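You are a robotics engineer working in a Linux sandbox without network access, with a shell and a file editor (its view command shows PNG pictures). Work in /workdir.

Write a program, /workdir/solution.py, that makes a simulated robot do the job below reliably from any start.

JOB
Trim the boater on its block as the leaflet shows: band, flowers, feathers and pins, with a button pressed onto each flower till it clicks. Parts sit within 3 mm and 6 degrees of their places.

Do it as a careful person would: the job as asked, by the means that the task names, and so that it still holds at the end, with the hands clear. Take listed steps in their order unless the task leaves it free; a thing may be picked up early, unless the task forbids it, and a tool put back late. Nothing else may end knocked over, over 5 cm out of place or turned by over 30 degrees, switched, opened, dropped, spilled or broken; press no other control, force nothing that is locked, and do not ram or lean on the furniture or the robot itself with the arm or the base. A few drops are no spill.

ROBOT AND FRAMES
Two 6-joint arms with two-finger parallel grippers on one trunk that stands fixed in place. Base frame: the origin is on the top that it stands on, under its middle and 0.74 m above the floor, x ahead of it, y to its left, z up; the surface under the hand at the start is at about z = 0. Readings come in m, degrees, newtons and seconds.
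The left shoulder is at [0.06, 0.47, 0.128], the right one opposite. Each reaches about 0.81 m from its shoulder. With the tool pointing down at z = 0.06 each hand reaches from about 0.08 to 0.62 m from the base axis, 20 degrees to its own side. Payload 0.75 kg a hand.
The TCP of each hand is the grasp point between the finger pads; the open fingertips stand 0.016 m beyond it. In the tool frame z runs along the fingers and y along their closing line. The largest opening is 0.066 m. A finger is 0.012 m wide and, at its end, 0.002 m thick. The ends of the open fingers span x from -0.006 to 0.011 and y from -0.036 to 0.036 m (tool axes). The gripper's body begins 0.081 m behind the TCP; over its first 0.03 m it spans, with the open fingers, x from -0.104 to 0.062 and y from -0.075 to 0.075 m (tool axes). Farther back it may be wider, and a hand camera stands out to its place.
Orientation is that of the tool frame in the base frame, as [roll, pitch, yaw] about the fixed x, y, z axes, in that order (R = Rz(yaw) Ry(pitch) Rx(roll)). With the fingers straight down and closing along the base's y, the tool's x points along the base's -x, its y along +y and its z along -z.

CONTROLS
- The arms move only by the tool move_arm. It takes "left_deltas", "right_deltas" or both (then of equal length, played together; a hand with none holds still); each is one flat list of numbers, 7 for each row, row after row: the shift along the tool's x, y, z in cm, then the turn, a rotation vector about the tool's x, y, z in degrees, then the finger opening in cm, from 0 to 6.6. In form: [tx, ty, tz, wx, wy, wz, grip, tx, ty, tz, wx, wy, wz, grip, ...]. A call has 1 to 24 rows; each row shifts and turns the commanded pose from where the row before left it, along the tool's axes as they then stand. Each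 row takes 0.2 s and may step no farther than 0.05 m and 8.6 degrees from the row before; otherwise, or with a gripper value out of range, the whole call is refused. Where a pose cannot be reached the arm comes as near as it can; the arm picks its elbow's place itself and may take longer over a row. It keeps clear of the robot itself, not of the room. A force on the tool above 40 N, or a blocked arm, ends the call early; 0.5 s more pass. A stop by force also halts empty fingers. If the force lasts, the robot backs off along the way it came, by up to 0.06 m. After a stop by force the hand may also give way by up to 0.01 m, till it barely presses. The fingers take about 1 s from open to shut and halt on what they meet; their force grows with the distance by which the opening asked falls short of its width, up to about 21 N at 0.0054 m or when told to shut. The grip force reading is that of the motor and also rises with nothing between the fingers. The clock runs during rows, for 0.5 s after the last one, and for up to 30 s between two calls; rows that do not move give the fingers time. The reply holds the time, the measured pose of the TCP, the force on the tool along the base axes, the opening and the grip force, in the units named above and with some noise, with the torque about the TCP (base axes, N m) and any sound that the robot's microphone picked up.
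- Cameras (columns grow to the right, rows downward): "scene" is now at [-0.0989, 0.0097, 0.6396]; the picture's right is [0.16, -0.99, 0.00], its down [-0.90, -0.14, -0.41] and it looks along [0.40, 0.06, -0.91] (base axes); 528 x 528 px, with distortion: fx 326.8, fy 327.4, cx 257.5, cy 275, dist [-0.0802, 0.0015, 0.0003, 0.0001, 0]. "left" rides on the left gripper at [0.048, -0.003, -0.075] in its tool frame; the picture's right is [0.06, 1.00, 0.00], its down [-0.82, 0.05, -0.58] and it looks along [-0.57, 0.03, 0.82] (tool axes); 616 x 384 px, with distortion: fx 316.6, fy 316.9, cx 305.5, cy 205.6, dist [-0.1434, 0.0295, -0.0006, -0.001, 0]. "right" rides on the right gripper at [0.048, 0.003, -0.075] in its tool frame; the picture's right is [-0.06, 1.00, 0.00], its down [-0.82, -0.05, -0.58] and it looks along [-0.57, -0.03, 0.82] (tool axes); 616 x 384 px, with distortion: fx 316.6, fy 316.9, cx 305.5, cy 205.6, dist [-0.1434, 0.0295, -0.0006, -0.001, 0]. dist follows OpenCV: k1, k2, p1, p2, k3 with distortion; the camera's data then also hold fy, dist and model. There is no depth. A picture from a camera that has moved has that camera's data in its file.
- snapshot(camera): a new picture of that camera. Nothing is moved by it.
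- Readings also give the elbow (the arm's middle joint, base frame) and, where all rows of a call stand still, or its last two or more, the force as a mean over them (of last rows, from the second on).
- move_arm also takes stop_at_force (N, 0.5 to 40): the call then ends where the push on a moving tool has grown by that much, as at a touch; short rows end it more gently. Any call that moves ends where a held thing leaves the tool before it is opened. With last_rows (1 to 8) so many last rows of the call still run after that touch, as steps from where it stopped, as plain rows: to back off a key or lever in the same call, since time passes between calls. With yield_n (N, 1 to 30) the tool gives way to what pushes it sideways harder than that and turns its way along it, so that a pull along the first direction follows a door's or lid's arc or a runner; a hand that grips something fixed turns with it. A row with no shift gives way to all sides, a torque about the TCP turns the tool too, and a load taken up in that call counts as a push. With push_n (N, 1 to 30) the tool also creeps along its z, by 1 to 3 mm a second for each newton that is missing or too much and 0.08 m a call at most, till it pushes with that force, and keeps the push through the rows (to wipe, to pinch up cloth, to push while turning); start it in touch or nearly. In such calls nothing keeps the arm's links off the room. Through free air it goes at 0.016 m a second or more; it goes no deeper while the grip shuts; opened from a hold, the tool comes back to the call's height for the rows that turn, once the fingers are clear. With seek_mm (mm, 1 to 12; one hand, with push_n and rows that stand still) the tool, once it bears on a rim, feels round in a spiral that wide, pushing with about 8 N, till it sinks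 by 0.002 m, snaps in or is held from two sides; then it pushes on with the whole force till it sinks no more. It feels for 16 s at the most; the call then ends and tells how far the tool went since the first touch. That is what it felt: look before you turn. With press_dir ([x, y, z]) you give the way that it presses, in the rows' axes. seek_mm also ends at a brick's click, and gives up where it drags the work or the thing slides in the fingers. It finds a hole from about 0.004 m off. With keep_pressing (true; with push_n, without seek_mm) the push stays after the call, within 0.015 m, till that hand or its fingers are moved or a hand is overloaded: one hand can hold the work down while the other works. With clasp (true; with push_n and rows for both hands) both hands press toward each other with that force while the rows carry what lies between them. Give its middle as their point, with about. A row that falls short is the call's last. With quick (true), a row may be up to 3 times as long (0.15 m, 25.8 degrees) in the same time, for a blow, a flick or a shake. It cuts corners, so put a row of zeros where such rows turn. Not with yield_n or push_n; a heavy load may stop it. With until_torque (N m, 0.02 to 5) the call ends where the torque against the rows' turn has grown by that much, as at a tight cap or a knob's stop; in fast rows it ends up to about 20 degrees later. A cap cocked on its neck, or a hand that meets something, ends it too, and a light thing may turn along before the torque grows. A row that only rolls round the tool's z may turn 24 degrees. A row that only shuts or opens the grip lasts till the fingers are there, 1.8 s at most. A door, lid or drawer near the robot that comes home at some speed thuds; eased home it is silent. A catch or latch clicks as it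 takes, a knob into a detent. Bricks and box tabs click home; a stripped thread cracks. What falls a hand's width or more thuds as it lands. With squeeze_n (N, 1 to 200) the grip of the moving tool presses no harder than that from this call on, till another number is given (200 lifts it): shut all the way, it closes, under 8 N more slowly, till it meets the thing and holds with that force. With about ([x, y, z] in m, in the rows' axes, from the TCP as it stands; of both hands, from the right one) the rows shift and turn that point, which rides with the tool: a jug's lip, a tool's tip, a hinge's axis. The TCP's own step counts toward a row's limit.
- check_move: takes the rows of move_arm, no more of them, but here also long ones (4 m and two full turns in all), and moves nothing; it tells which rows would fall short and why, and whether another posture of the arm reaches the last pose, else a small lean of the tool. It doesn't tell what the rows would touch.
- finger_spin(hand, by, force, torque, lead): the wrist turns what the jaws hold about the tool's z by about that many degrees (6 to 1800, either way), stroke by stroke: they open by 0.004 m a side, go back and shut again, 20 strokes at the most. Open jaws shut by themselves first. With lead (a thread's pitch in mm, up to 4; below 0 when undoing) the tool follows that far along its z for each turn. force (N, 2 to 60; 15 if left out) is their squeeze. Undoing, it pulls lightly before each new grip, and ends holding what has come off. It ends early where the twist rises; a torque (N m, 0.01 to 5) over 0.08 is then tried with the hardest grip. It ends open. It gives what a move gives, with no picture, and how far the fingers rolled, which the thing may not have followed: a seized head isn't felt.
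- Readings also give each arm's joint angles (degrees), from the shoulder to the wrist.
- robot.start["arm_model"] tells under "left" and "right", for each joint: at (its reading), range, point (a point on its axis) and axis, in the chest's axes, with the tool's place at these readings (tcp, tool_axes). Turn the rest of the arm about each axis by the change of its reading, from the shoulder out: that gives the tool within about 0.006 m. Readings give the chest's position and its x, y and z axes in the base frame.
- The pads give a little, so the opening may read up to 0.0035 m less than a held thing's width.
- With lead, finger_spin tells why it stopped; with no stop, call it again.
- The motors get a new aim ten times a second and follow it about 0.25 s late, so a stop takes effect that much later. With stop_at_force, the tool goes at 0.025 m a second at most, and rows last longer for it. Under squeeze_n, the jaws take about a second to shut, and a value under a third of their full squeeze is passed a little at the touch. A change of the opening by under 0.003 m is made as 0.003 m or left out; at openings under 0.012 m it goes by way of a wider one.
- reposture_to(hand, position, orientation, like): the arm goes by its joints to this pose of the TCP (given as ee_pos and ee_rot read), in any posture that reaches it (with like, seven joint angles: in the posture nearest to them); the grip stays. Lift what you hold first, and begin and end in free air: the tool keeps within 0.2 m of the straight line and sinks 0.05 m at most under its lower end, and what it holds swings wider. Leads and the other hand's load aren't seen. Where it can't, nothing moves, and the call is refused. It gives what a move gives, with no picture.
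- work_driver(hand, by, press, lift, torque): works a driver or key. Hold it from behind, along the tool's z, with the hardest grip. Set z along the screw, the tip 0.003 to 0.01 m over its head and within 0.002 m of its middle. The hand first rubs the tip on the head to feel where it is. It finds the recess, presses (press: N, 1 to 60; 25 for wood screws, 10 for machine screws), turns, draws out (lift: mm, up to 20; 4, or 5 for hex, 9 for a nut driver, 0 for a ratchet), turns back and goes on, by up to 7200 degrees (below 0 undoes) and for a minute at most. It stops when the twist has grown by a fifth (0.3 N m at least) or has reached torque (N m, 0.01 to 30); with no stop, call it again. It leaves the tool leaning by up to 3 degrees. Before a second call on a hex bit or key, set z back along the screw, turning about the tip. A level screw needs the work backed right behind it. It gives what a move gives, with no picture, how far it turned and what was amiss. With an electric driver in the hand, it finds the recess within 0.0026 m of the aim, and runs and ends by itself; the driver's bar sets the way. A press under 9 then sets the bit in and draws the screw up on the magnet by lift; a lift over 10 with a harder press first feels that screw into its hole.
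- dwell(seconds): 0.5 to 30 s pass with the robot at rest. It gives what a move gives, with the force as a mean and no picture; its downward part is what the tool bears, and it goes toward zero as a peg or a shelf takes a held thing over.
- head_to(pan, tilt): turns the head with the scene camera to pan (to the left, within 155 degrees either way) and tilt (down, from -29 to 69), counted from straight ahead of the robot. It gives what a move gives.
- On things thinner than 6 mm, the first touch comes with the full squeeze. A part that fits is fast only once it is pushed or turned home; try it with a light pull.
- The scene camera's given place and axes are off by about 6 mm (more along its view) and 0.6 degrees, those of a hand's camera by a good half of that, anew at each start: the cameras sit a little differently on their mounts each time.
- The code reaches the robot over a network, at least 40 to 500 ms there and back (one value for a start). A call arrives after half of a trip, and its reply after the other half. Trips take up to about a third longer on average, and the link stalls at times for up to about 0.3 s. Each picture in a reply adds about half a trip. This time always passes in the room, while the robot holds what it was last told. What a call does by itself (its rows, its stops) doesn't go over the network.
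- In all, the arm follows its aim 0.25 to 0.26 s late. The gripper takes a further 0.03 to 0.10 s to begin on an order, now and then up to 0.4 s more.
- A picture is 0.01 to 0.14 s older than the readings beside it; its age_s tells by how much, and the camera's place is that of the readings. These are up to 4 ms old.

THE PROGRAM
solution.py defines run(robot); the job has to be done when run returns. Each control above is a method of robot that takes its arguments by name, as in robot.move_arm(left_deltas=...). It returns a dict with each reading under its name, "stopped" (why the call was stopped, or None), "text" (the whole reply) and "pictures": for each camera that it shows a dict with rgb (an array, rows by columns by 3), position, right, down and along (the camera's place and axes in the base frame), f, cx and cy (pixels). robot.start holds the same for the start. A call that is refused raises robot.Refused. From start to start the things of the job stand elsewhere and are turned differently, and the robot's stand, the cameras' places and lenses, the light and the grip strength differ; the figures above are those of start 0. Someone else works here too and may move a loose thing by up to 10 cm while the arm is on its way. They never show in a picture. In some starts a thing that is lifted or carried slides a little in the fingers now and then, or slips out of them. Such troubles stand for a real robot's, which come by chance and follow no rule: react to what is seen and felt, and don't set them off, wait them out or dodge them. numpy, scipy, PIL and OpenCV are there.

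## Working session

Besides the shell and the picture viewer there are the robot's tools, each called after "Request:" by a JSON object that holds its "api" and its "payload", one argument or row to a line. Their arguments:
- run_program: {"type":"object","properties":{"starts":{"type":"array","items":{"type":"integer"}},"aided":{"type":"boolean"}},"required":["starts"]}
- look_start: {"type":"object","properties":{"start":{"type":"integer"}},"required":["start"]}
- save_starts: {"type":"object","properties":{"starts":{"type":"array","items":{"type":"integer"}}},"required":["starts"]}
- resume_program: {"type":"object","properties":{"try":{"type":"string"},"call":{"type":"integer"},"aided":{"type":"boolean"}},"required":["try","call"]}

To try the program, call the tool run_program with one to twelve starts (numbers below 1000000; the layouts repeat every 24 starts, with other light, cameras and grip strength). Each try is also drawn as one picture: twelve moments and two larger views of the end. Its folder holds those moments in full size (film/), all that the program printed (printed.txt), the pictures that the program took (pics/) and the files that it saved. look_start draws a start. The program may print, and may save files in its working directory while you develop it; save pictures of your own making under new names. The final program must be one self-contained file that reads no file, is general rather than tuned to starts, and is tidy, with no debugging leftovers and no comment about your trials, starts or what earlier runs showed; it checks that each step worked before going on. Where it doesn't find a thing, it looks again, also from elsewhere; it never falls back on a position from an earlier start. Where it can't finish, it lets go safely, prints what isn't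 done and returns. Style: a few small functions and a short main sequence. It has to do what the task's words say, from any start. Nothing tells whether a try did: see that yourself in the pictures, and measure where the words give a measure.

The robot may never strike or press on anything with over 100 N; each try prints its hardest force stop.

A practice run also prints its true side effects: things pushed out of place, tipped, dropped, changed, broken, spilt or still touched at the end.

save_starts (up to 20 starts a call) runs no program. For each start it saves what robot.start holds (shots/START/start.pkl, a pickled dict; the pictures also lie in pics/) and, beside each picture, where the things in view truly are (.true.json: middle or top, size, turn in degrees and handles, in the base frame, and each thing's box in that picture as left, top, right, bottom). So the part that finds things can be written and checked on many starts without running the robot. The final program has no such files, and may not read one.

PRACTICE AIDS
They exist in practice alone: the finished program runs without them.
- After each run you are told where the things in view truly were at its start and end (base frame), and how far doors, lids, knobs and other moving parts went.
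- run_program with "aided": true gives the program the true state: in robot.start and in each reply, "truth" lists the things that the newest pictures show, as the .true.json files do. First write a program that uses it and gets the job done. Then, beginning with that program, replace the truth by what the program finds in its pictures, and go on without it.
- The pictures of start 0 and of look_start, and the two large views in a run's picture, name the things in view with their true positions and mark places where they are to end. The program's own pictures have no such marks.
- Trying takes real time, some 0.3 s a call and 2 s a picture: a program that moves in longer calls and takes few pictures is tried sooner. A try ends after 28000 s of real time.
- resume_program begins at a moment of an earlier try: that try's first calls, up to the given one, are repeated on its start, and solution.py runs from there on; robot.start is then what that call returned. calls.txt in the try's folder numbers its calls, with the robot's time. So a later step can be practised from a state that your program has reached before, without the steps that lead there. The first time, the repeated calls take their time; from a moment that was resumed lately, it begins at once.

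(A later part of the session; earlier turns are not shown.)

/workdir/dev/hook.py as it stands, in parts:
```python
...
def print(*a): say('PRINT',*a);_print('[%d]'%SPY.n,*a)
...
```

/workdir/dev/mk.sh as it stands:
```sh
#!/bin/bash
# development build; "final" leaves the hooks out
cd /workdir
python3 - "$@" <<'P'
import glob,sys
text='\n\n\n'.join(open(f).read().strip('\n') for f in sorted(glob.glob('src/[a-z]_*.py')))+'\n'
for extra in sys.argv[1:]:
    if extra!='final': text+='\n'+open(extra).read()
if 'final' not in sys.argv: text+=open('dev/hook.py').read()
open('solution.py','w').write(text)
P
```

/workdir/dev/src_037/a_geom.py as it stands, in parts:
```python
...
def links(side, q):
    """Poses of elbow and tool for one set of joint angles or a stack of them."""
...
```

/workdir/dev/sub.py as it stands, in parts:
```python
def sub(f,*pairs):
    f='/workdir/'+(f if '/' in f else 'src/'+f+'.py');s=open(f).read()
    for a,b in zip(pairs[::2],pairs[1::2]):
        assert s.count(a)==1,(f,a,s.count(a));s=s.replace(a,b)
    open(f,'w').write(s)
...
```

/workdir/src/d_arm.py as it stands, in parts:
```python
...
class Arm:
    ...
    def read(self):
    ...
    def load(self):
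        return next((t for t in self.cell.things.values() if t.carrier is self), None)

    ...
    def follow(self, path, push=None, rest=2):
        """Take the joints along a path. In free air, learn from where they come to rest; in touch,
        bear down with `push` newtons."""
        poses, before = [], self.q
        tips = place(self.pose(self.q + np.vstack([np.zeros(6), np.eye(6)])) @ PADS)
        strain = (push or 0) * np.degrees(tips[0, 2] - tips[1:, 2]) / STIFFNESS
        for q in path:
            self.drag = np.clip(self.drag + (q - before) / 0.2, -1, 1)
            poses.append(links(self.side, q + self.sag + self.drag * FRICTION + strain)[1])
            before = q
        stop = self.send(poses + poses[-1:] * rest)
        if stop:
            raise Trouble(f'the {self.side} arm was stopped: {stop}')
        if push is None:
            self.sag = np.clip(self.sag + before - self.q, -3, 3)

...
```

```bash
cd /workdir && cat src/a_geom.py && cat dev/j1.py && cat dev/m4.py && cat dev/sub.py
```

```text
"""Trim a boater as its leaflet shows: band, flowers, press buttons, pins, feathers.

Lengths are in millimetres, angles in degrees, poses are 4 x 4 matrices. The arms' readings
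are some degrees off, so every picture is used to refine one joint estimate of the arms' errors
and of the parts' poses, by laying the parts' known outlines on the edges in the picture.
"""
from collections import namedtuple
from contextlib import suppress
from functools import partial
from operator import itemgetter

import cv2
import numpy as np
from scipy.spatial import ConvexHull
from scipy.spatial.transform import Rotation

norm = np.linalg.norm
inv = np.linalg.inv
rng = np.random.default_rng(0)


# ---------------------------------------------------------------- geometry

def shift(x=0.0, y=0.0, z=0.0):
    T = np.eye(4)
    T[:3, 3] = x, y, z
    return T


def turn(axis, degrees):
    """Rotation about 'x', 'y' or 'z'; an array of angles gives a stack of poses."""
    i, j = {'x': (1, 2), 'y': (2, 0), 'z': (0, 1)}[axis]
    a = np.radians(degrees)
    T = np.tile(np.eye(4), np.shape(a) + (1, 1))
    T[..., i, i] = T[..., j, j] = np.cos(a)
    T[..., j, i], T[..., i, j] = np.sin(a), -np.sin(a)
    return T


def from_step(step):
    """Pose from a shift and a rotation vector."""
    T = shift(*step[:3])
    T[:3, :3] = cv2.Rodrigues(np.radians(step[3:]).astype(float))[0]
    return T


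def to_step(T):
    return np.r_[T[:3, 3], Rotation.from_matrix(T[:3, :3]).as_rotvec(degrees=True)]


def apply(T, points):
    return np.asarray(points) @ np.swapaxes(T[..., :3, :3], -1, -2) + T[..., None, :3, 3]


def place(T):
    return T[..., :3, 3]


def heading(T):
    return np.degrees(np.arctan2(T[1, 0], T[0, 0]))


def wrap(angle, period=360):
    return (angle + period / 2) % period - period / 2


def hand_pose(point, yaw, tilt=0.0, roll=0.0):
    """Fingers down, then swung by tilt toward yaw; at roll 0 the camera trails behind them."""
    return shift(*point) @ turn('z', yaw) @ turn('y', 180 - tilt) @ turn('z', roll)


# ---------------------------------------------------------------- kinematics

SIDE = {'left': 1, 'right': -1}
JOINT_RANGE = np.array([[-170, 170], [-100, 66], [18, 172], [-170, 170], [12, 122], [-170, 170]])
UPPER_ARM, FOREARM, HAND = np.hypot(59.5, 300), 300.0, 200.0


def shoulder(side):
    return shift(60, 470 * SIDE[side], 128)


def links(side, q):
    """Poses of elbow and tool for one set of joint angles or a stack of them."""
    q = np.asarray(q).T
    elbow = (shoulder(side) @ turn('z', q[0]) @ turn('y', q[1]) @ shift(59.5, 0, 300)
             @ turn('y', q[2] - 90))
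    wrist = elbow @ shift(FOREARM) @ turn('x', q[3]) @ turn('y', q[4]) @ turn('x', q[5])
    return elbow, wrist @ shift(HAND) @ turn('y', 90)


def joints(side, T):
    """Joint angles for one tool pose or a stack; out of reach they are those of the stretched arm."""
    w = place(T) - HAND * T[..., :3, 2] - place(shoulder(side))
    d, a, b = norm(w, axis=-1), UPPER_ARM, FOREARM
    at_shoulder, at_elbow = np.degrees(np.arccos(np.clip(
        [(a * a + d * d - b * b) / (2 * a * d), (a * a + b * b - d * d) / (2 * a * b)], -1, 1)))
    waist = np.degrees(np.arctan2(w[..., 1], w[..., 0]))
    lift = 78.78 - np.degrees(np.arcsin(w[..., 2] / d)) - at_shoulder
    bend = 191.22 - at_elbow
    M = np.moveaxis(turn('y', 90 - lift - bend) @ turn('z', -waist) @ T @ turn('y', -90), (-2, -1), (0, 1))
    wrist = np.arctan2([M[1, 0], np.hypot(M[1, 0], M[2, 0]), M[0, 1]], [-M[2, 0], M[0, 0], M[0, 2]])
    return np.stack([waist, lift, bend, *np.degrees(wrist)], -1)


def joint_margin(q):
    return np.minimum(q - JOINT_RANGE[:, 0], JOINT_RANGE[:, 1] - q).min(-1)


import numpy as np
STYLE='slow'
def run(robot):
    r=robot.start;s=min(('left','right'),key=lambda s:r[s+'_ee_pos'][2]);key=s+'_deltas'
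    def show(o):
        T=o.get('truth') or []
        print(np.round(np.multiply(o[s+'_ee_pos'],1e3),1)[2],o[s+'_wrist_force'],o.get('heard') or '',(o['stopped'] or '')[:12],*['%s %d,%d,%d y%d'%(t['name'][:1],*np.round(np.multiply(t['centre'],1e3)),t['yaw']) for t in T if 'red felt' in t['name']]);return o.get('heard') or o['stopped']
    robot.snapshot(camera=s)
    if STYLE=='slow':
        for k in range(12):
            if show(robot.move_arm(**{key:[0,0,.06,0,0,0,0]*4})): break
    if STYLE=='push':
        for f in (20,30):
            if show(robot.move_arm(**{key:[0,0,0,0,0,0,0]*12},push_n=f)): break
    if STYLE=='quick':
        for k in range(4):
            if show(robot.move_arm(**{key:[0,0,1.2 if not k else .3,0,0,0,0]+[0]*7})): break
    show(robot.move_arm(**{key:[0,0,-1,0,0,0,0]*4}))

# drop parts on purpose, once each, and let the program rescue them
_deliver=deliver
RNG=None;SPILL=set()
def deliver(p):
    if p.name not in SPILL: return _deliver(p)
    SPILL.discard(p.name);arm=p.holder();arm.other().park();hat=p.cell['hat'];rng=RNG;band=p.name=='band'
    for k in range(40):
        a=rng.uniform(80,280);r=rng.uniform(25,150) if band else rng.uniform(70,125) if rng.random()<.7 else rng.uniform(140,190)
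        T=shift(*place(hat.pose()))@turn('z',a)@shift(r,0,(115 if r<110 or band else 85)-p.kind.tip)
        W=arm.pose(arm.aim(hand_pose(place(T),-SIDE[arm.side]*rng.uniform(20,90),np.degrees(np.arccos(-p.grip.tool[2,2])))))
        R=from_step(np.r_[0,0,0,rng.normal(0,4 if band else 22,2),0])@shift(*-place(W))@W
        T=shift(*place(T))@R@shift(*-place(p.local()))
        if joint_margin(arm.aim(T))<5: continue
        try: arm.travel(T);break
        except Trouble: pass
    arm.grip(66 if band else arm.width+14);arm.grip(arm.opening)
    raise Trouble('SPILT '+p.name)
def run(robot):
    global RNG
    RNG=rng=np.random.default_rng(int(abs(robot.start['pictures']['scene']['position'][0])*1e6)+int(robot.start['pictures']['scene']['rgb'].sum()%1000))
    cell = Cell(robot);parts = leaflet(cell);find(cell['hat'])
    for arm in cell.arms[::-1]: calibrate(arm)
    survey(cell, cell.snapshot())
    for p in dict.fromkeys(parts):
        if rng.random()<CHANCE[p.name.split()[-1]]: SPILL.add(p.name)
    for p in parts:
        if p.name.split()[-1] not in DO: continue
        if p.troubles<8 and not attach(p):
            print('FAILED',p.name)
            for arm in cell.arms: withdraw(arm)
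            if p.name=='band': break
    for arm in cell.arms: withdraw(arm)
CHANCE=dict(band=.3,flower=.6,button=.2,pin=.25,feather=.25);DO=('band','flower','button','pin','feather')
def sub(f,*pairs):
    f='/workdir/'+(f if '/' in f else 'src/'+f+'.py');s=open(f).read()
    for a,b in zip(pairs[::2],pairs[1::2]):
        assert s.count(a)==1,(f,a,s.count(a));s=s.replace(a,b)
    open(f,'w').write(s)
def between(f,a,b,new):
    f='/workdir/'+(f if '/' in f else 'src/'+f+'.py');s=open(f).read();assert s.count(a)==1,a;i=s.index(a);j=s.index(b,i) if b else len(s)
    open(f,'w').write(s[:i]+new+s[j:])
```

```bash
cd /workdir && python3 - <<'P'
import pickle,glob
s=pickle.load(open('shots/0/start.pkl','rb'))
for j in s['arm_model']['left']['joints'] if 'joints' in s['arm_model']['left'] else s['arm_model']['left'].items(): print(j)
P
ls runs 2>/dev/null | tail -3; ls
```

```text
('at', [49.22, -0.29, 0.0, 78.05, 0.01, 103.02, 49.0])
('range', [[-175.0, 175.0], [-104.0, 70.0], [0.0, 0.0], [2.0, 178.0], [-175.0, 175.0], [-105.0, 126.0], [-175.0, 175.0]])
('point', [[0.06, 0.47, -0.048], [0.06, 0.47, 0.0], [0.06, 0.47, 0.0], [0.0979, 0.4261, 0.3003], [0.2256, 0.2781, 0.3427], [0.2894, 0.2041, 0.3639], [0.2885, 0.2051, 0.2592]])
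('axis', [[0.0, 0.0, -1.0], [0.7572, 0.6532, 0.0], [0.0, 0.0, 0.0], [0.7572, 0.6532, 0.0], [-0.6384, 0.74, -0.212], [0.7572, 0.6532, -0.0001], [0.009, -0.0103, 0.9999]])
('slides', [False, False, False, False, False, False, False])
('tcp', [0.2877, 0.2061, 0.1642])
('tool_axes', [[-1.0, 0.0031, 0.0082], [0.0031, 0.9999, 0.0102], [-0.0082, 0.0103, -0.9999]])
040_start226
040_start227
041_start221
__pycache__
dev
pics
runs
shots
solution.py
src
start0
```

```bash
cd /workdir && python3 - <<'P'
exec(open('dev/sub.py').read())
sub('a_geom',"UPPER_ARM, FOREARM, HAND =","JOINT_STOPS = JOINT_RANGE + (-3, 3)\nUPPER_ARM, FOREARM, HAND =")
sub('d_arm',"""            poses.append(links(self.side, q + self.sag + self.drag * FRICTION + strain)[1])
""","""            command = q + self.sag + self.drag * FRICTION + strain
            poses.append(links(self.side, np.clip(command, *JOINT_STOPS.T))[1])
""")
P
cp -r src dev/src_042; dev/mk.sh && python3 -c "import solution"
```

```text
(no output)
```

Request:
{"api": "run_program", "payload": {
  "starts": [300,301,302,303,304,305,306,307,308,309]
}}

```text
start 300: the program ran to its end; ended at 1237 s after 693 calls; force stops 0; side effects: none; picture: runs/042_start300/film.png
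truly, at the start (base frame, m): navy hat band middle [0.197, 0.283, 0.013], turned -104.0 degrees; green feather middle [0.413, 0.322, 0.07], turned -90.0 degrees; pearl hat pin middle [0.412, 0.222, 0.038], turned -90.0 degrees; purple feather middle [0.413, 0.272, 0.07], turned -90.0 degrees; pearl hat pin middle [0.412, 0.172, 0.038], turned -90.0 degrees; red felt flower middle [0.412, -0.287, 0.006], turned -137.0 degrees; yellow felt flower middle [0.244, -0.305, 0.006], turned 81.0 degrees; pink felt flower middle [0.147, -0.174, 0.006], turned -128.0 degrees; blue felt flower middle [0.155, -0.04, 0.006], turned -116.0 degrees; gilt press button middle [0.18, -0.109, 0.007], turned 19.0 degrees; gilt press button middle [0.536, -0.446, 0.007], turned -4.0 degrees; gilt press button middle [0.187, -0.426, 0.007], turned -79.0 degrees; gilt press button middle [0.342, -0.207, 0.007], turned 164.0 degrees; plain boater middle [0.342, -0.03, 0.055], turned -90.0 degrees; feather holder middle [0.412, 0.247, 0.014], turned -90.0 degrees; leaflet middle [0.595, -0.188, 0.133], turned -93.0 degrees
truly, at the end (base frame, m): navy hat band middle [0.343, -0.034, 0.038], turned -90.0 degrees; green feather middle [0.324, -0.122, 0.093], turned -1.0 degrees; pearl hat pin middle [0.361, 0.066, 0.061], turned -116.0 degrees; purple feather middle [0.363, -0.122, 0.093], turned 0.0 degrees; pearl hat pin middle [0.323, 0.065, 0.061], turned -116.0 degrees; red felt flower middle [0.281, 0.059, 0.031], turned -30.0 degrees; yellow felt flower middle [0.246, 0.004, 0.031], turned 90.0 degrees; pink felt flower middle [0.245, -0.064, 0.031], turned -90.0 degrees; blue felt flower middle [0.281, -0.119, 0.031], turned 150.0 degrees; gilt press button middle [0.246,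 -0.064, 0.044], turned 20.0 degrees; gilt press button middle [0.282, -0.118, 0.044], turned 25.0 degrees; gilt press button middle [0.281, 0.059, 0.044], turned 71.0 degrees; gilt press button middle [0.246, 0.004, 0.044], turned 106.0 degrees; long brim piece middle [0.34, -0.52, 0.012], turned 0.0 degrees; short brim piece middle [0.34, -0.44, 0.012], turned 90.0 degrees; short brim piece middle [0.34, -0.6, 0.012], turned 90.0 degrees
[693] The boater is trimmed.
[693] calls 693 pictures 151 time 1236.7 cpu 175 MB 647

start 301: the program ran to its end; ended at 1470 s after 829 calls; force stops 0; side effects: none; picture: runs/042_start301/film.png
truly, at the start (base frame, m): navy hat band middle [0.127, 0.245, 0.013], turned -68.0 degrees; green feather middle [0.356, 0.308, 0.07], turned -86.0 degrees; pearl hat pin middle [0.362, 0.208, 0.038], turned -86.0 degrees; purple feather middle [0.36, 0.258, 0.07], turned -86.0 degrees; pearl hat pin middle [0.366, 0.158, 0.038], turned -86.0 degrees; red felt flower middle [0.124, -0.158, 0.006], turned -173.0 degrees; yellow felt flower middle [0.234, -0.344, 0.006], turned -90.0 degrees; pink felt flower middle [0.188, -0.242, 0.006], turned 76.0 degrees; blue felt flower middle [0.052, -0.208, 0.006], turned 177.0 degrees; gilt press button middle [0.448, -0.001, 0.007], turned 110.0 degrees; gilt press button middle [0.392, -0.255, 0.007], turned -157.0 degrees; gilt press button middle [0.143, -0.36, 0.007], turned -22.0 degrees; gilt press button middle [0.296, -0.373, 0.007], turned -1.0 degrees; plain boater middle [0.292, -0.03, 0.055], turned -90.0 degrees; leaflet middle [0.553, -0.252, 0.133], turned -89.0 degrees; feather holder middle [0.36, 0.233, 0.014], turned -86.0 degrees
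truly, at the end (base frame, m): navy hat band middle [0.292, -0.036, 0.038], turned -89.0 degrees; green feather middle [0.275, -0.125, 0.093], turned 1.0 degrees; pearl hat pin middle [0.309, 0.063, 0.061], turned -95.0 degrees; purple feather middle [0.314, -0.123, 0.093], turned 3.0 degrees; pearl hat pin middle [0.271, 0.062, 0.061], turned -94.0 degrees; red felt flower middle [0.23, 0.056, 0.031], turned 91.0 degrees; yellow felt flower middle [0.196, 0.001, 0.031], turned -29.0 degrees; pink felt flower middle [0.198, -0.067, 0.031], turned 151.0 degrees; blue felt flower middle [0.235, -0.121, 0.031], turned 151.0 degrees; gilt press button middle [0.234, -0.121, 0.044], turned 112.0 degrees; gilt press button middle [0.229, 0.056, 0.044], turned 172.0 degrees; gilt press button middle [0.195, 0.001, 0.044], turned 71.0 degrees; gilt press button middle [0.197, -0.068, 0.044], turned 87.0 degrees; long brim piece middle [0.29, -0.52, 0.012], turned 0.0 degrees; short brim piece middle [0.29, -0.44, 0.012], turned 90.0 degrees; short brim piece middle [0.29, -0.6, 0.012], turned 90.0 degrees
[829] The boater is trimmed.
[829] calls 829 pictures 181 time 1470.4 cpu 202 MB 695

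start 302: the program ran to its end; ended at 1479 s after 824 calls; force stops 0; side effects: none; picture: runs/042_start302/film.png
truly, at the start (base frame, m): navy hat band middle [0.206, 0.282, 0.013], turned -21.0 degrees; green feather middle [0.38, 0.431, 0.07], turned -72.0 degrees; pearl hat pin middle [0.409, 0.335, 0.038], turned -72.0 degrees; purple feather middle [0.395, 0.383, 0.07], turned -72.0 degrees; pearl hat pin middle [0.425, 0.288, 0.038], turned -72.0 degrees; red felt flower middle [0.156, -0.123, 0.006], turned 66.0 degrees; yellow felt flower middle [0.196, -0.299, 0.006], turned 30.0 degrees; pink felt flower middle [0.309, -0.203, 0.006], turned 117.0 degrees; blue felt flower middle [0.307, -0.313, 0.006], turned 110.0 degrees; gilt press button middle [0.393, -0.152, 0.007], turned 35.0 degrees; gilt press button middle [0.384, -0.25, 0.007], turned 62.0 degrees; gilt press button middle [0.226, -0.196, 0.007], turned -20.0 degrees; gilt press button middle [0.401, -0.205, 0.007], turned -169.0 degrees; plain boater middle [0.342, 0.02, 0.055], turned -90.0 degrees; leaflet middle [0.59, -0.183, 0.133], turned -91.0 degrees; short brim piece middle [0.34, -0.39, 0.012], turned 90.0 degrees
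truly, at the end (base frame, m): navy hat band middle [0.343, 0.016, 0.038], turned -90.0 degrees; green feather middle [0.324, -0.069, 0.093], turned -3.0 degrees; pearl hat pin middle [0.362, 0.114, 0.061], turned -90.0 degrees; purple feather middle [0.362, -0.072, 0.093], turned 1.0 degrees; pearl hat pin middle [0.324, 0.115, 0.061], turned -62.0 degrees; red felt flower middle [0.282, 0.109, 0.031], turned 88.0 degrees; yellow felt flower middle [0.247, 0.054, 0.031], turned 89.0 degrees; pink felt flower middle [0.246, -0.015, 0.031], turned -150.0 degrees; blue felt flower middle [0.281, -0.069, 0.031], turned -150.0 degrees; gilt press button middle [0.282, 0.109, 0.044], turned 96.0 degrees; gilt press button middle [0.246, -0.014, 0.044], turned 121.0 degrees; gilt press button middle [0.281, -0.069, 0.044], turned 41.0 degrees; gilt press button middle [0.246, 0.054, 0.044], turned 129.0 degrees; long brim piece middle [0.34, -0.47, 0.012], turned 0.0 degrees; short brim piece middle [0.34, -0.55, 0.012], turned 90.0 degrees; short brim piece middle [0.34, -0.39, 0.012], turned 90.0 degrees
[26] the band is not where it was; trying again
[824] The boater is trimmed.
[824] calls 824 pictures 178 time 1479.4 cpu 198 MB 675

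start 303: the program ran to its end; ended at 1397 s after 720 calls; force stops 0; side effects: none; picture: runs/042_start303/film.png
truly, at the start (base frame, m): navy hat band middle [0.138, 0.273, 0.013], turned -167.0 degrees; green feather middle [0.424, 0.365, 0.07], turned -89.0 degrees; pearl hat pin middle [0.424, 0.265, 0.038], turned -89.0 degrees; purple feather middle [0.425, 0.315, 0.07], turned -89.0 degrees; pearl hat pin middle [0.425, 0.215, 0.038], turned -89.0 degrees; red felt flower middle [0.346, -0.28, 0.006], turned -20.0 degrees; yellow felt flower middle [0.386, -0.155, 0.006], turned -178.0 degrees; pink felt flower middle [0.189, 0.12, 0.006], turned 53.0 degrees; blue felt flower middle [0.09, -0.089, 0.006], turned 14.0 degrees; gilt press button middle [0.327, -0.188, 0.007], turned -102.0 degrees; gilt press button middle [0.181, -0.073, 0.007], turned -16.0 degrees; gilt press button middle [0.278, -0.284, 0.007], turned 3.0 degrees; gilt press button middle [0.421, -0.27, 0.007], turned 8.0 degrees; plain boater middle [0.342, 0.02, 0.055], turned -90.0 degrees; feather holder middle [0.424, 0.29, 0.014], turned -89.0 degrees; leaflet middle [0.593, -0.191, 0.133], turned -92.0 degrees
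truly, at the end (base frame, m): navy hat band middle [0.343, 0.015, 0.038], turned -89.0 degrees; green feather middle [0.326, -0.074, 0.093], turned 2.0 degrees; pearl hat pin middle [0.359, 0.113, 0.061], turned -120.0 degrees; purple feather middle [0.364, -0.074, 0.093], turned 6.0 degrees; pearl hat pin middle [0.321, 0.112, 0.061], turned -89.0 degrees; red felt flower middle [0.279, 0.106, 0.031], turned 92.0 degrees; yellow felt flower middle [0.245, 0.051, 0.031], turned -90.0 degrees; pink felt flower middle [0.247, -0.018, 0.031], turned -29.0 degrees; blue felt flower middle [0.284, -0.071, 0.031], turned 92.0 degrees; gilt press button middle [0.248, -0.018, 0.044], turned -70.0 degrees; gilt press button middle [0.279, 0.106, 0.044], turned 48.0 degrees; gilt press button middle [0.284, -0.071, 0.044], turned 64.0 degrees; gilt press button middle [0.245, 0.051, 0.044], turned -21.0 degrees; long brim piece middle [0.34, -0.47, 0.012], turned 0.0 degrees; short brim piece middle [0.34, -0.55, 0.012], turned 90.0 degrees; short brim piece middle [0.34, -0.39, 0.012], turned 90.0 degrees
[720] The boater is trimmed.
[720] calls 720 pictures 156 time 1397.1 cpu 176 MB 507

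start 304: the program ran to its end; ended at 1520 s after 734 calls; force stops 0; side effects: none; picture: runs/042_start304/film.png
truly, at the start (base frame, m): navy hat band middle [0.191, 0.291, 0.013], turned 30.0 degrees; green feather middle [0.421, 0.385, 0.07], turned -90.0 degrees; pearl hat pin middle [0.42, 0.285, 0.038], turned -90.0 degrees; purple feather middle [0.421, 0.335, 0.07], turned -90.0 degrees; pearl hat pin middle [0.42, 0.235, 0.038], turned -90.0 degrees; red felt flower middle [0.192, -0.011, 0.006], turned -152.0 degrees; yellow felt flower middle [0.094, -0.294, 0.006], turned 39.0 degrees; pink felt flower middle [0.182, -0.224, 0.006], turned 63.0 degrees; blue felt flower middle [0.422, -0.291, 0.006], turned -64.0 degrees; gilt press button middle [0.432, 0.145, 0.007], turned 86.0 degrees; gilt press button middle [0.407, -0.211, 0.007], turned 167.0 degrees; gilt press button middle [0.332, -0.134, 0.007], turned 40.0 degrees; gilt press button middle [0.239, -0.167, 0.007], turned -165.0 degrees; plain boater middle [0.342, 0.02, 0.055], turned -90.0 degrees; feather holder middle [0.42, 0.31, 0.014], turned -90.0 degrees; leaflet middle [0.588, -0.153, 0.133], turned -90.0 degrees
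truly, at the end (base frame, m): navy hat band middle [0.343, 0.015, 0.038], turned -90.0 degrees; green feather middle [0.323, -0.074, 0.093], turned -1.0 degrees; pearl hat pin middle [0.363, 0.113, 0.061], turned -120.0 degrees; purple feather middle [0.362, -0.073, 0.093], turned -1.0 degrees; pearl hat pin middle [0.324, 0.114, 0.061], turned -89.0 degrees; red felt flower middle [0.281, 0.108, 0.031], turned -29.0 degrees; yellow felt flower middle [0.245, 0.053, 0.031], turned 90.0 degrees; pink felt flower middle [0.246, -0.015, 0.031], turned 150.0 degrees; blue felt flower middle [0.282, -0.07, 0.031], turned -30.0 degrees; gilt press button middle [0.282, -0.07, 0.044], turned 176.0 degrees; gilt press button middle [0.246, -0.015, 0.044], turned -132.0 degrees; gilt press button middle [0.281, 0.108, 0.044], turned 129.0 degrees; gilt press button middle [0.246, 0.053, 0.044], turned 136.0 degrees; long brim piece middle [0.34, -0.47, 0.012], turned 0.0 degrees; short brim piece middle [0.34, -0.55, 0.012], turned 90.0 degrees; short brim piece middle [0.34, -0.39, 0.012], turned 90.0 degrees
[734] The boater is trimmed.
[734] calls 734 pictures 152 time 1520.3 cpu 175 MB 675

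start 305: the program ran to its end; ended at 1490 s after 818 calls; force stops 0; side effects: none; picture: runs/042_start305/film.png
truly, at the start (base frame, m): navy hat band middle [0.173, 0.271, 0.013], turned -8.0 degrees; green feather middle [0.416, 0.368, 0.07], turned -84.0 degrees; pearl hat pin middle [0.426, 0.269, 0.038], turned -84.0 degrees; purple feather middle [0.421, 0.319, 0.07], turned -84.0 degrees; pearl hat pin middle [0.431, 0.219, 0.038], turned -84.0 degrees; red felt flower middle [0.444, -0.107, 0.006], turned -85.0 degrees; yellow felt flower middle [0.376, -0.308, 0.006], turned -78.0 degrees; pink felt flower middle [0.355, -0.222, 0.006], turned -28.0 degrees; blue felt flower middle [0.191, -0.043, 0.006], turned 157.0 degrees; gilt press button middle [0.458, -0.34, 0.007], turned 95.0 degrees; gilt press button middle [0.266, -0.313, 0.007], turned -59.0 degrees; gilt press button middle [0.288, -0.229, 0.007], turned -166.0 degrees; gilt press button middle [0.215, -0.1, 0.007], turned 175.0 degrees; plain boater middle [0.342, 0.02, 0.055], turned -90.0 degrees; feather holder middle [0.423, 0.294, 0.014], turned -84.0 degrees; leaflet middle [0.591, -0.161, 0.133], turned -89.0 degrees
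truly, at the end (base frame, m): navy hat band middle [0.343, 0.015, 0.038], turned -90.0 degrees; green feather middle [0.324, -0.074, 0.093], turned 0.0 degrees; pearl hat pin middle [0.362, 0.113, 0.061], turned -119.0 degrees; purple feather middle [0.363, -0.073, 0.093], turned -1.0 degrees; pearl hat pin middle [0.324, 0.113, 0.061], turned -88.0 degrees; red felt flower middle [0.28, 0.108, 0.031], turned -149.0 degrees; yellow felt flower middle [0.246, 0.054, 0.031], turned 31.0 degrees; pink felt flower middle [0.247, -0.014, 0.031], turned -89.0 degrees; blue felt flower middle [0.282, -0.069, 0.031], turned 149.0 degrees; gilt press button middle [0.282, -0.069, 0.044], turned 65.0 degrees; gilt press button middle [0.281, 0.108, 0.044], turned 10.0 degrees; gilt press button middle [0.246, 0.054, 0.044], turned -78.0 degrees; gilt press button middle [0.246, -0.015, 0.044], turned -125.0 degrees; long brim piece middle [0.34, -0.47, 0.012], turned 0.0 degrees; short brim piece middle [0.34, -0.55, 0.012], turned 90.0 degrees; short brim piece middle [0.34, -0.39, 0.012], turned 90.0 degrees
[148] the yellow flower is not where it was; trying again
[818] The boater is trimmed.
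[818] calls 818 pictures 182 time 1490.4 cpu 209 MB 665

start 306: the program ran to its end; ended at 1528 s after 773 calls; force stops 0; side effects: none; picture: runs/042_start306/film.png
truly, at the start (base frame, m): navy hat band middle [0.247, 0.316, 0.013], turned 76.0 degrees; green feather middle [0.432, 0.385, 0.07], turned -90.0 degrees; pearl hat pin middle [0.43, 0.285, 0.038], turned -90.0 degrees; purple feather middle [0.432, 0.335, 0.07], turned -90.0 degrees; pearl hat pin middle [0.43, 0.235, 0.038], turned -90.0 degrees; red felt flower middle [0.256, -0.173, 0.006], turned -156.0 degrees; yellow felt flower middle [0.343, -0.306, 0.006], turned -102.0 degrees; pink felt flower middle [0.125, 0.005, 0.006], turned -105.0 degrees; blue felt flower middle [0.24, -0.268, 0.006], turned -50.0 degrees; gilt press button middle [0.339, -0.237, 0.007], turned -164.0 degrees; gilt press button middle [0.435, -0.15, 0.007], turned -95.0 degrees; gilt press button middle [0.403, -0.307, 0.007], turned -8.0 degrees; gilt press button middle [0.066, -0.133, 0.007], turned 92.0 degrees; plain boater middle [0.342, 0.02, 0.055], turned -90.0 degrees; feather holder middle [0.43, 0.31, 0.014], turned -90.0 degrees; leaflet middle [0.594, -0.143, 0.133], turned -89.0 degrees
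truly, at the end (base frame, m): navy hat band middle [0.343, 0.015, 0.038], turned -89.0 degrees; green feather middle [0.325, -0.074, 0.093], turned 1.0 degrees; pearl hat pin middle [0.362, 0.114, 0.061], turned -122.0 degrees; purple feather middle [0.363, -0.074, 0.093], turned 0.0 degrees; pearl hat pin middle [0.323, 0.114, 0.061], turned -88.0 degrees; red felt flower middle [0.282, 0.109, 0.031], turned -90.0 degrees; yellow felt flower middle [0.247, 0.054, 0.031], turned -31.0 degrees; pink felt flower middle [0.247, -0.015, 0.031], turned -89.0 degrees; blue felt flower middle [0.281, -0.069, 0.031], turned 150.0 degrees; gilt press button middle [0.282, 0.108, 0.044], turned -74.0 degrees; gilt press button middle [0.247, -0.015, 0.044], turned -35.0 degrees; gilt press button middle [0.282, -0.069, 0.044], turned 84.0 degrees; gilt press button middle [0.247, 0.054, 0.044], turned 31.0 degrees; long brim piece middle [0.34, -0.47, 0.012], turned 0.0 degrees; short brim piece middle [0.34, -0.55, 0.012], turned 90.0 degrees; short brim piece middle [0.34, -0.39, 0.012], turned 90.0 degrees
[773] The boater is trimmed.
[773] calls 773 pictures 167 time 1528.0 cpu 197 MB 655

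start 307: the program ran to its end; ended at 1147 s after 439 calls; force stops 0; side effects: none; picture: runs/042_start307/film.png
truly, at the start (base frame, m): navy hat band middle [0.275, 0.395, 0.013], turned -70.0 degrees; green feather middle [0.433, 0.386, 0.07], turned -90.0 degrees; pearl hat pin middle [0.431, 0.286, 0.038], turned -90.0 degrees; purple feather middle [0.433, 0.336, 0.07], turned -90.0 degrees; pearl hat pin middle [0.431, 0.236, 0.038], turned -90.0 degrees; red felt flower middle [0.045, -0.115, 0.006], turned 106.0 degrees; yellow felt flower middle [0.429, -0.132, 0.006], turned -88.0 degrees; pink felt flower middle [0.102, -0.251, 0.006], turned 29.0 degrees; blue felt flower middle [0.282, -0.175, 0.006], turned -7.0 degrees; gilt press button middle [0.193, 0.015, 0.007], turned -53.0 degrees; gilt press button middle [0.39, -0.234, 0.007], turned -68.0 degrees; gilt press button middle [0.336, -0.29, 0.007], turned -115.0 degrees; gilt press button middle [0.433, -0.284, 0.007], turned 1.0 degrees; plain boater middle [0.342, 0.02, 0.055], turned -90.0 degrees; feather holder middle [0.431, 0.311, 0.014], turned -90.0 degrees; leaflet middle [0.589, -0.16, 0.133], turned -90.0 degrees
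truly, at the end (base frame, m): navy hat band middle [0.342, 0.015, 0.043], turned -96.0 degrees; green feather middle [0.433, 0.386, 0.07], turned -90.0 degrees; pearl hat pin middle [0.431, 0.286, 0.038], turned -90.0 degrees; purple feather middle [0.433, 0.336, 0.07], turned -90.0 degrees; pearl hat pin middle [0.431, 0.236, 0.038], turned -90.0 degrees; red felt flower middle [0.285, 0.111, 0.034], turned -171.0 degrees; yellow felt flower middle [0.247, 0.058, 0.036], turned -54.0 degrees; pink felt flower middle [0.244, -0.01, 0.038], turned 75.0 degrees; blue felt flower middle [0.288, -0.073, 0.028], turned 23.0 degrees; gilt press button middle [0.193, 0.015, 0.007], turned -53.0 degrees; gilt press button middle [0.39, -0.234, 0.007], turned -68.0 degrees; gilt press button middle [0.336, -0.29, 0.007], turned -115.0 degrees; gilt press button middle [0.433, -0.284, 0.007], turned 1.0 degrees; long brim piece middle [0.34, -0.47, 0.012], turned 0.0 degrees; short brim piece middle [0.34, -0.55, 0.012], turned 90.0 degrees; short brim piece middle [0.34, -0.39, 0.012], turned 90.0 degrees
[293] the blue flower is not where it was; trying again
[305] the blue flower is not where it was; trying again
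[327] the blue flower is not where it was; trying again
[349] the blue flower is not where it was; trying again
[371] the blue flower is not where it was; trying again
[393] the blue flower is not where it was; trying again
[415] the blue flower is not where it was; trying again
[437] the blue flower is not where it was; trying again
[439] Not done: blue flower, red flower's button, yellow flower's button, pink flower's button, blue flower's button, red flower, yellow flower, pink flower, band, first pin, second pin, green feather, purple feather
[439] calls 439 pictures 122 time 1147.2 cpu 296 MB 625

start 308: the program ran to its end; ended at 1452 s after 804 calls; force stops 0; side effects: none; picture: runs/042_start308/film.png
truly, at the start (base frame, m): navy hat band middle [0.241, 0.275, 0.013], turned -12.0 degrees; green feather middle [0.424, 0.376, 0.07], turned -89.0 degrees; pearl hat pin middle [0.425, 0.276, 0.038], turned -89.0 degrees; purple feather middle [0.425, 0.326, 0.07], turned -89.0 degrees; pearl hat pin middle [0.426, 0.226, 0.038], turned -89.0 degrees; red felt flower middle [0.143, -0.329, 0.006], turned -114.0 degrees; yellow felt flower middle [0.158, -0.194, 0.006], turned 146.0 degrees; pink felt flower middle [0.151, 0.098, 0.006], turned -102.0 degrees; blue felt flower middle [0.323, -0.196, 0.006], turned -173.0 degrees; gilt press button middle [0.191, -0.066, 0.007], turned -37.0 degrees; gilt press button middle [0.151, -0.103, 0.007], turned -23.0 degrees; gilt press button middle [0.352, -0.127, 0.007], turned 0.0 degrees; gilt press button middle [0.336, -0.253, 0.007], turned -59.0 degrees; plain boater middle [0.342, 0.02, 0.055], turned -90.0 degrees; leaflet middle [0.59, -0.18, 0.133], turned -88.0 degrees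; short brim piece middle [0.34, -0.39, 0.012], turned 90.0 degrees
truly, at the end (base frame, m): navy hat band middle [0.343, 0.015, 0.038], turned -89.0 degrees; green feather middle [0.325, -0.073, 0.093], turned -1.0 degrees; pearl hat pin middle [0.361, 0.114, 0.061], turned -120.0 degrees; purple feather middle [0.364, -0.073, 0.093], turned -1.0 degrees; pearl hat pin middle [0.323, 0.114, 0.061], turned -85.0 degrees; red felt flower middle [0.279, 0.107, 0.031], turned -89.0 degrees; yellow felt flower middle [0.245, 0.052, 0.031], turned -148.0 degrees; pink felt flower middle [0.247, -0.017, 0.031], turned -149.0 degrees; blue felt flower middle [0.284, -0.07, 0.031], turned 153.0 degrees; gilt press button middle [0.279, 0.107, 0.044], turned -34.0 degrees; gilt press button middle [0.245, 0.052, 0.044], turned -24.0 degrees; gilt press button middle [0.247, -0.017, 0.044], turned -106.0 degrees; gilt press button middle [0.284, -0.07, 0.044], turned 5.0 degrees; long brim piece middle [0.34, -0.47, 0.012], turned 0.0 degrees; short brim piece middle [0.34, -0.55, 0.012], turned 90.0 degrees; short brim piece middle [0.34, -0.39, 0.012], turned 90.0 degrees
[804] The boater is trimmed.
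[804] calls 804 pictures 172 time 1451.5 cpu 201 MB 405

start 309: the program ran to its end; ended at 1421 s after 752 calls; force stops 0; side effects: none; picture: runs/042_start309/film.png
truly, at the start (base frame, m): navy hat band middle [0.218, 0.327, 0.013], turned 83.0 degrees; green feather middle [0.378, 0.418, 0.07], turned -83.0 degrees; pearl hat pin middle [0.389, 0.319, 0.038], turned -83.0 degrees; purple feather middle [0.385, 0.369, 0.07], turned -83.0 degrees; pearl hat pin middle [0.396, 0.269, 0.038], turned -83.0 degrees; red felt flower middle [0.134, -0.141, 0.006], turned -150.0 degrees; yellow felt flower middle [0.38, -0.128, 0.006], turned -25.0 degrees; pink felt flower middle [0.142, -0.034, 0.006], turned -33.0 degrees; blue felt flower middle [0.22, -0.208, 0.006], turned 90.0 degrees; gilt press button middle [0.407, 0.183, 0.007], turned 108.0 degrees; gilt press button middle [0.288, -0.215, 0.007], turned 18.0 degrees; gilt press button middle [0.41, -0.322, 0.007], turned 157.0 degrees; gilt press button middle [0.175, -0.256, 0.007], turned 90.0 degrees; plain boater middle [0.342, 0.02, 0.055], turned -90.0 degrees; feather holder middle [0.386, 0.344, 0.014], turned -83.0 degrees; leaflet middle [0.576, 0.31, 0.133], turned 90.0 degrees
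truly, at the end (base frame, m): navy hat band middle [0.343, 0.016, 0.038], turned -90.0 degrees; green feather middle [0.324, -0.073, 0.093], turned -1.0 degrees; pearl hat pin middle [0.363, 0.114, 0.061], turned -91.0 degrees; purple feather middle [0.362, -0.072, 0.093], turned 0.0 degrees; pearl hat pin middle [0.325, 0.114, 0.061], turned -178.0 degrees; red felt flower middle [0.282, 0.107, 0.031], turned -90.0 degrees; yellow felt flower middle [0.247, 0.053, 0.031], turned 30.0 degrees; pink felt flower middle [0.247, -0.015, 0.031], turned 30.0 degrees; blue felt flower middle [0.283, -0.07, 0.031], turned -89.0 degrees; gilt press button middle [0.283, -0.07, 0.044], turned 41.0 degrees; gilt press button middle [0.247, -0.016, 0.044], turned 52.0 degrees; gilt press button middle [0.246, 0.053, 0.044], turned 128.0 degrees; gilt press button middle [0.281, 0.108, 0.044], turned 149.0 degrees; long brim piece middle [0.34, -0.47, 0.012], turned 0.0 degrees; short brim piece middle [0.34, -0.55, 0.012], turned 90.0 degrees; short brim piece middle [0.34, -0.39, 0.012], turned 90.0 degrees
[23] the band is not where it was; trying again
[752] The boater is trimmed.
[752] calls 752 pictures 162 time 1420.4 cpu 191 MB 649
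```

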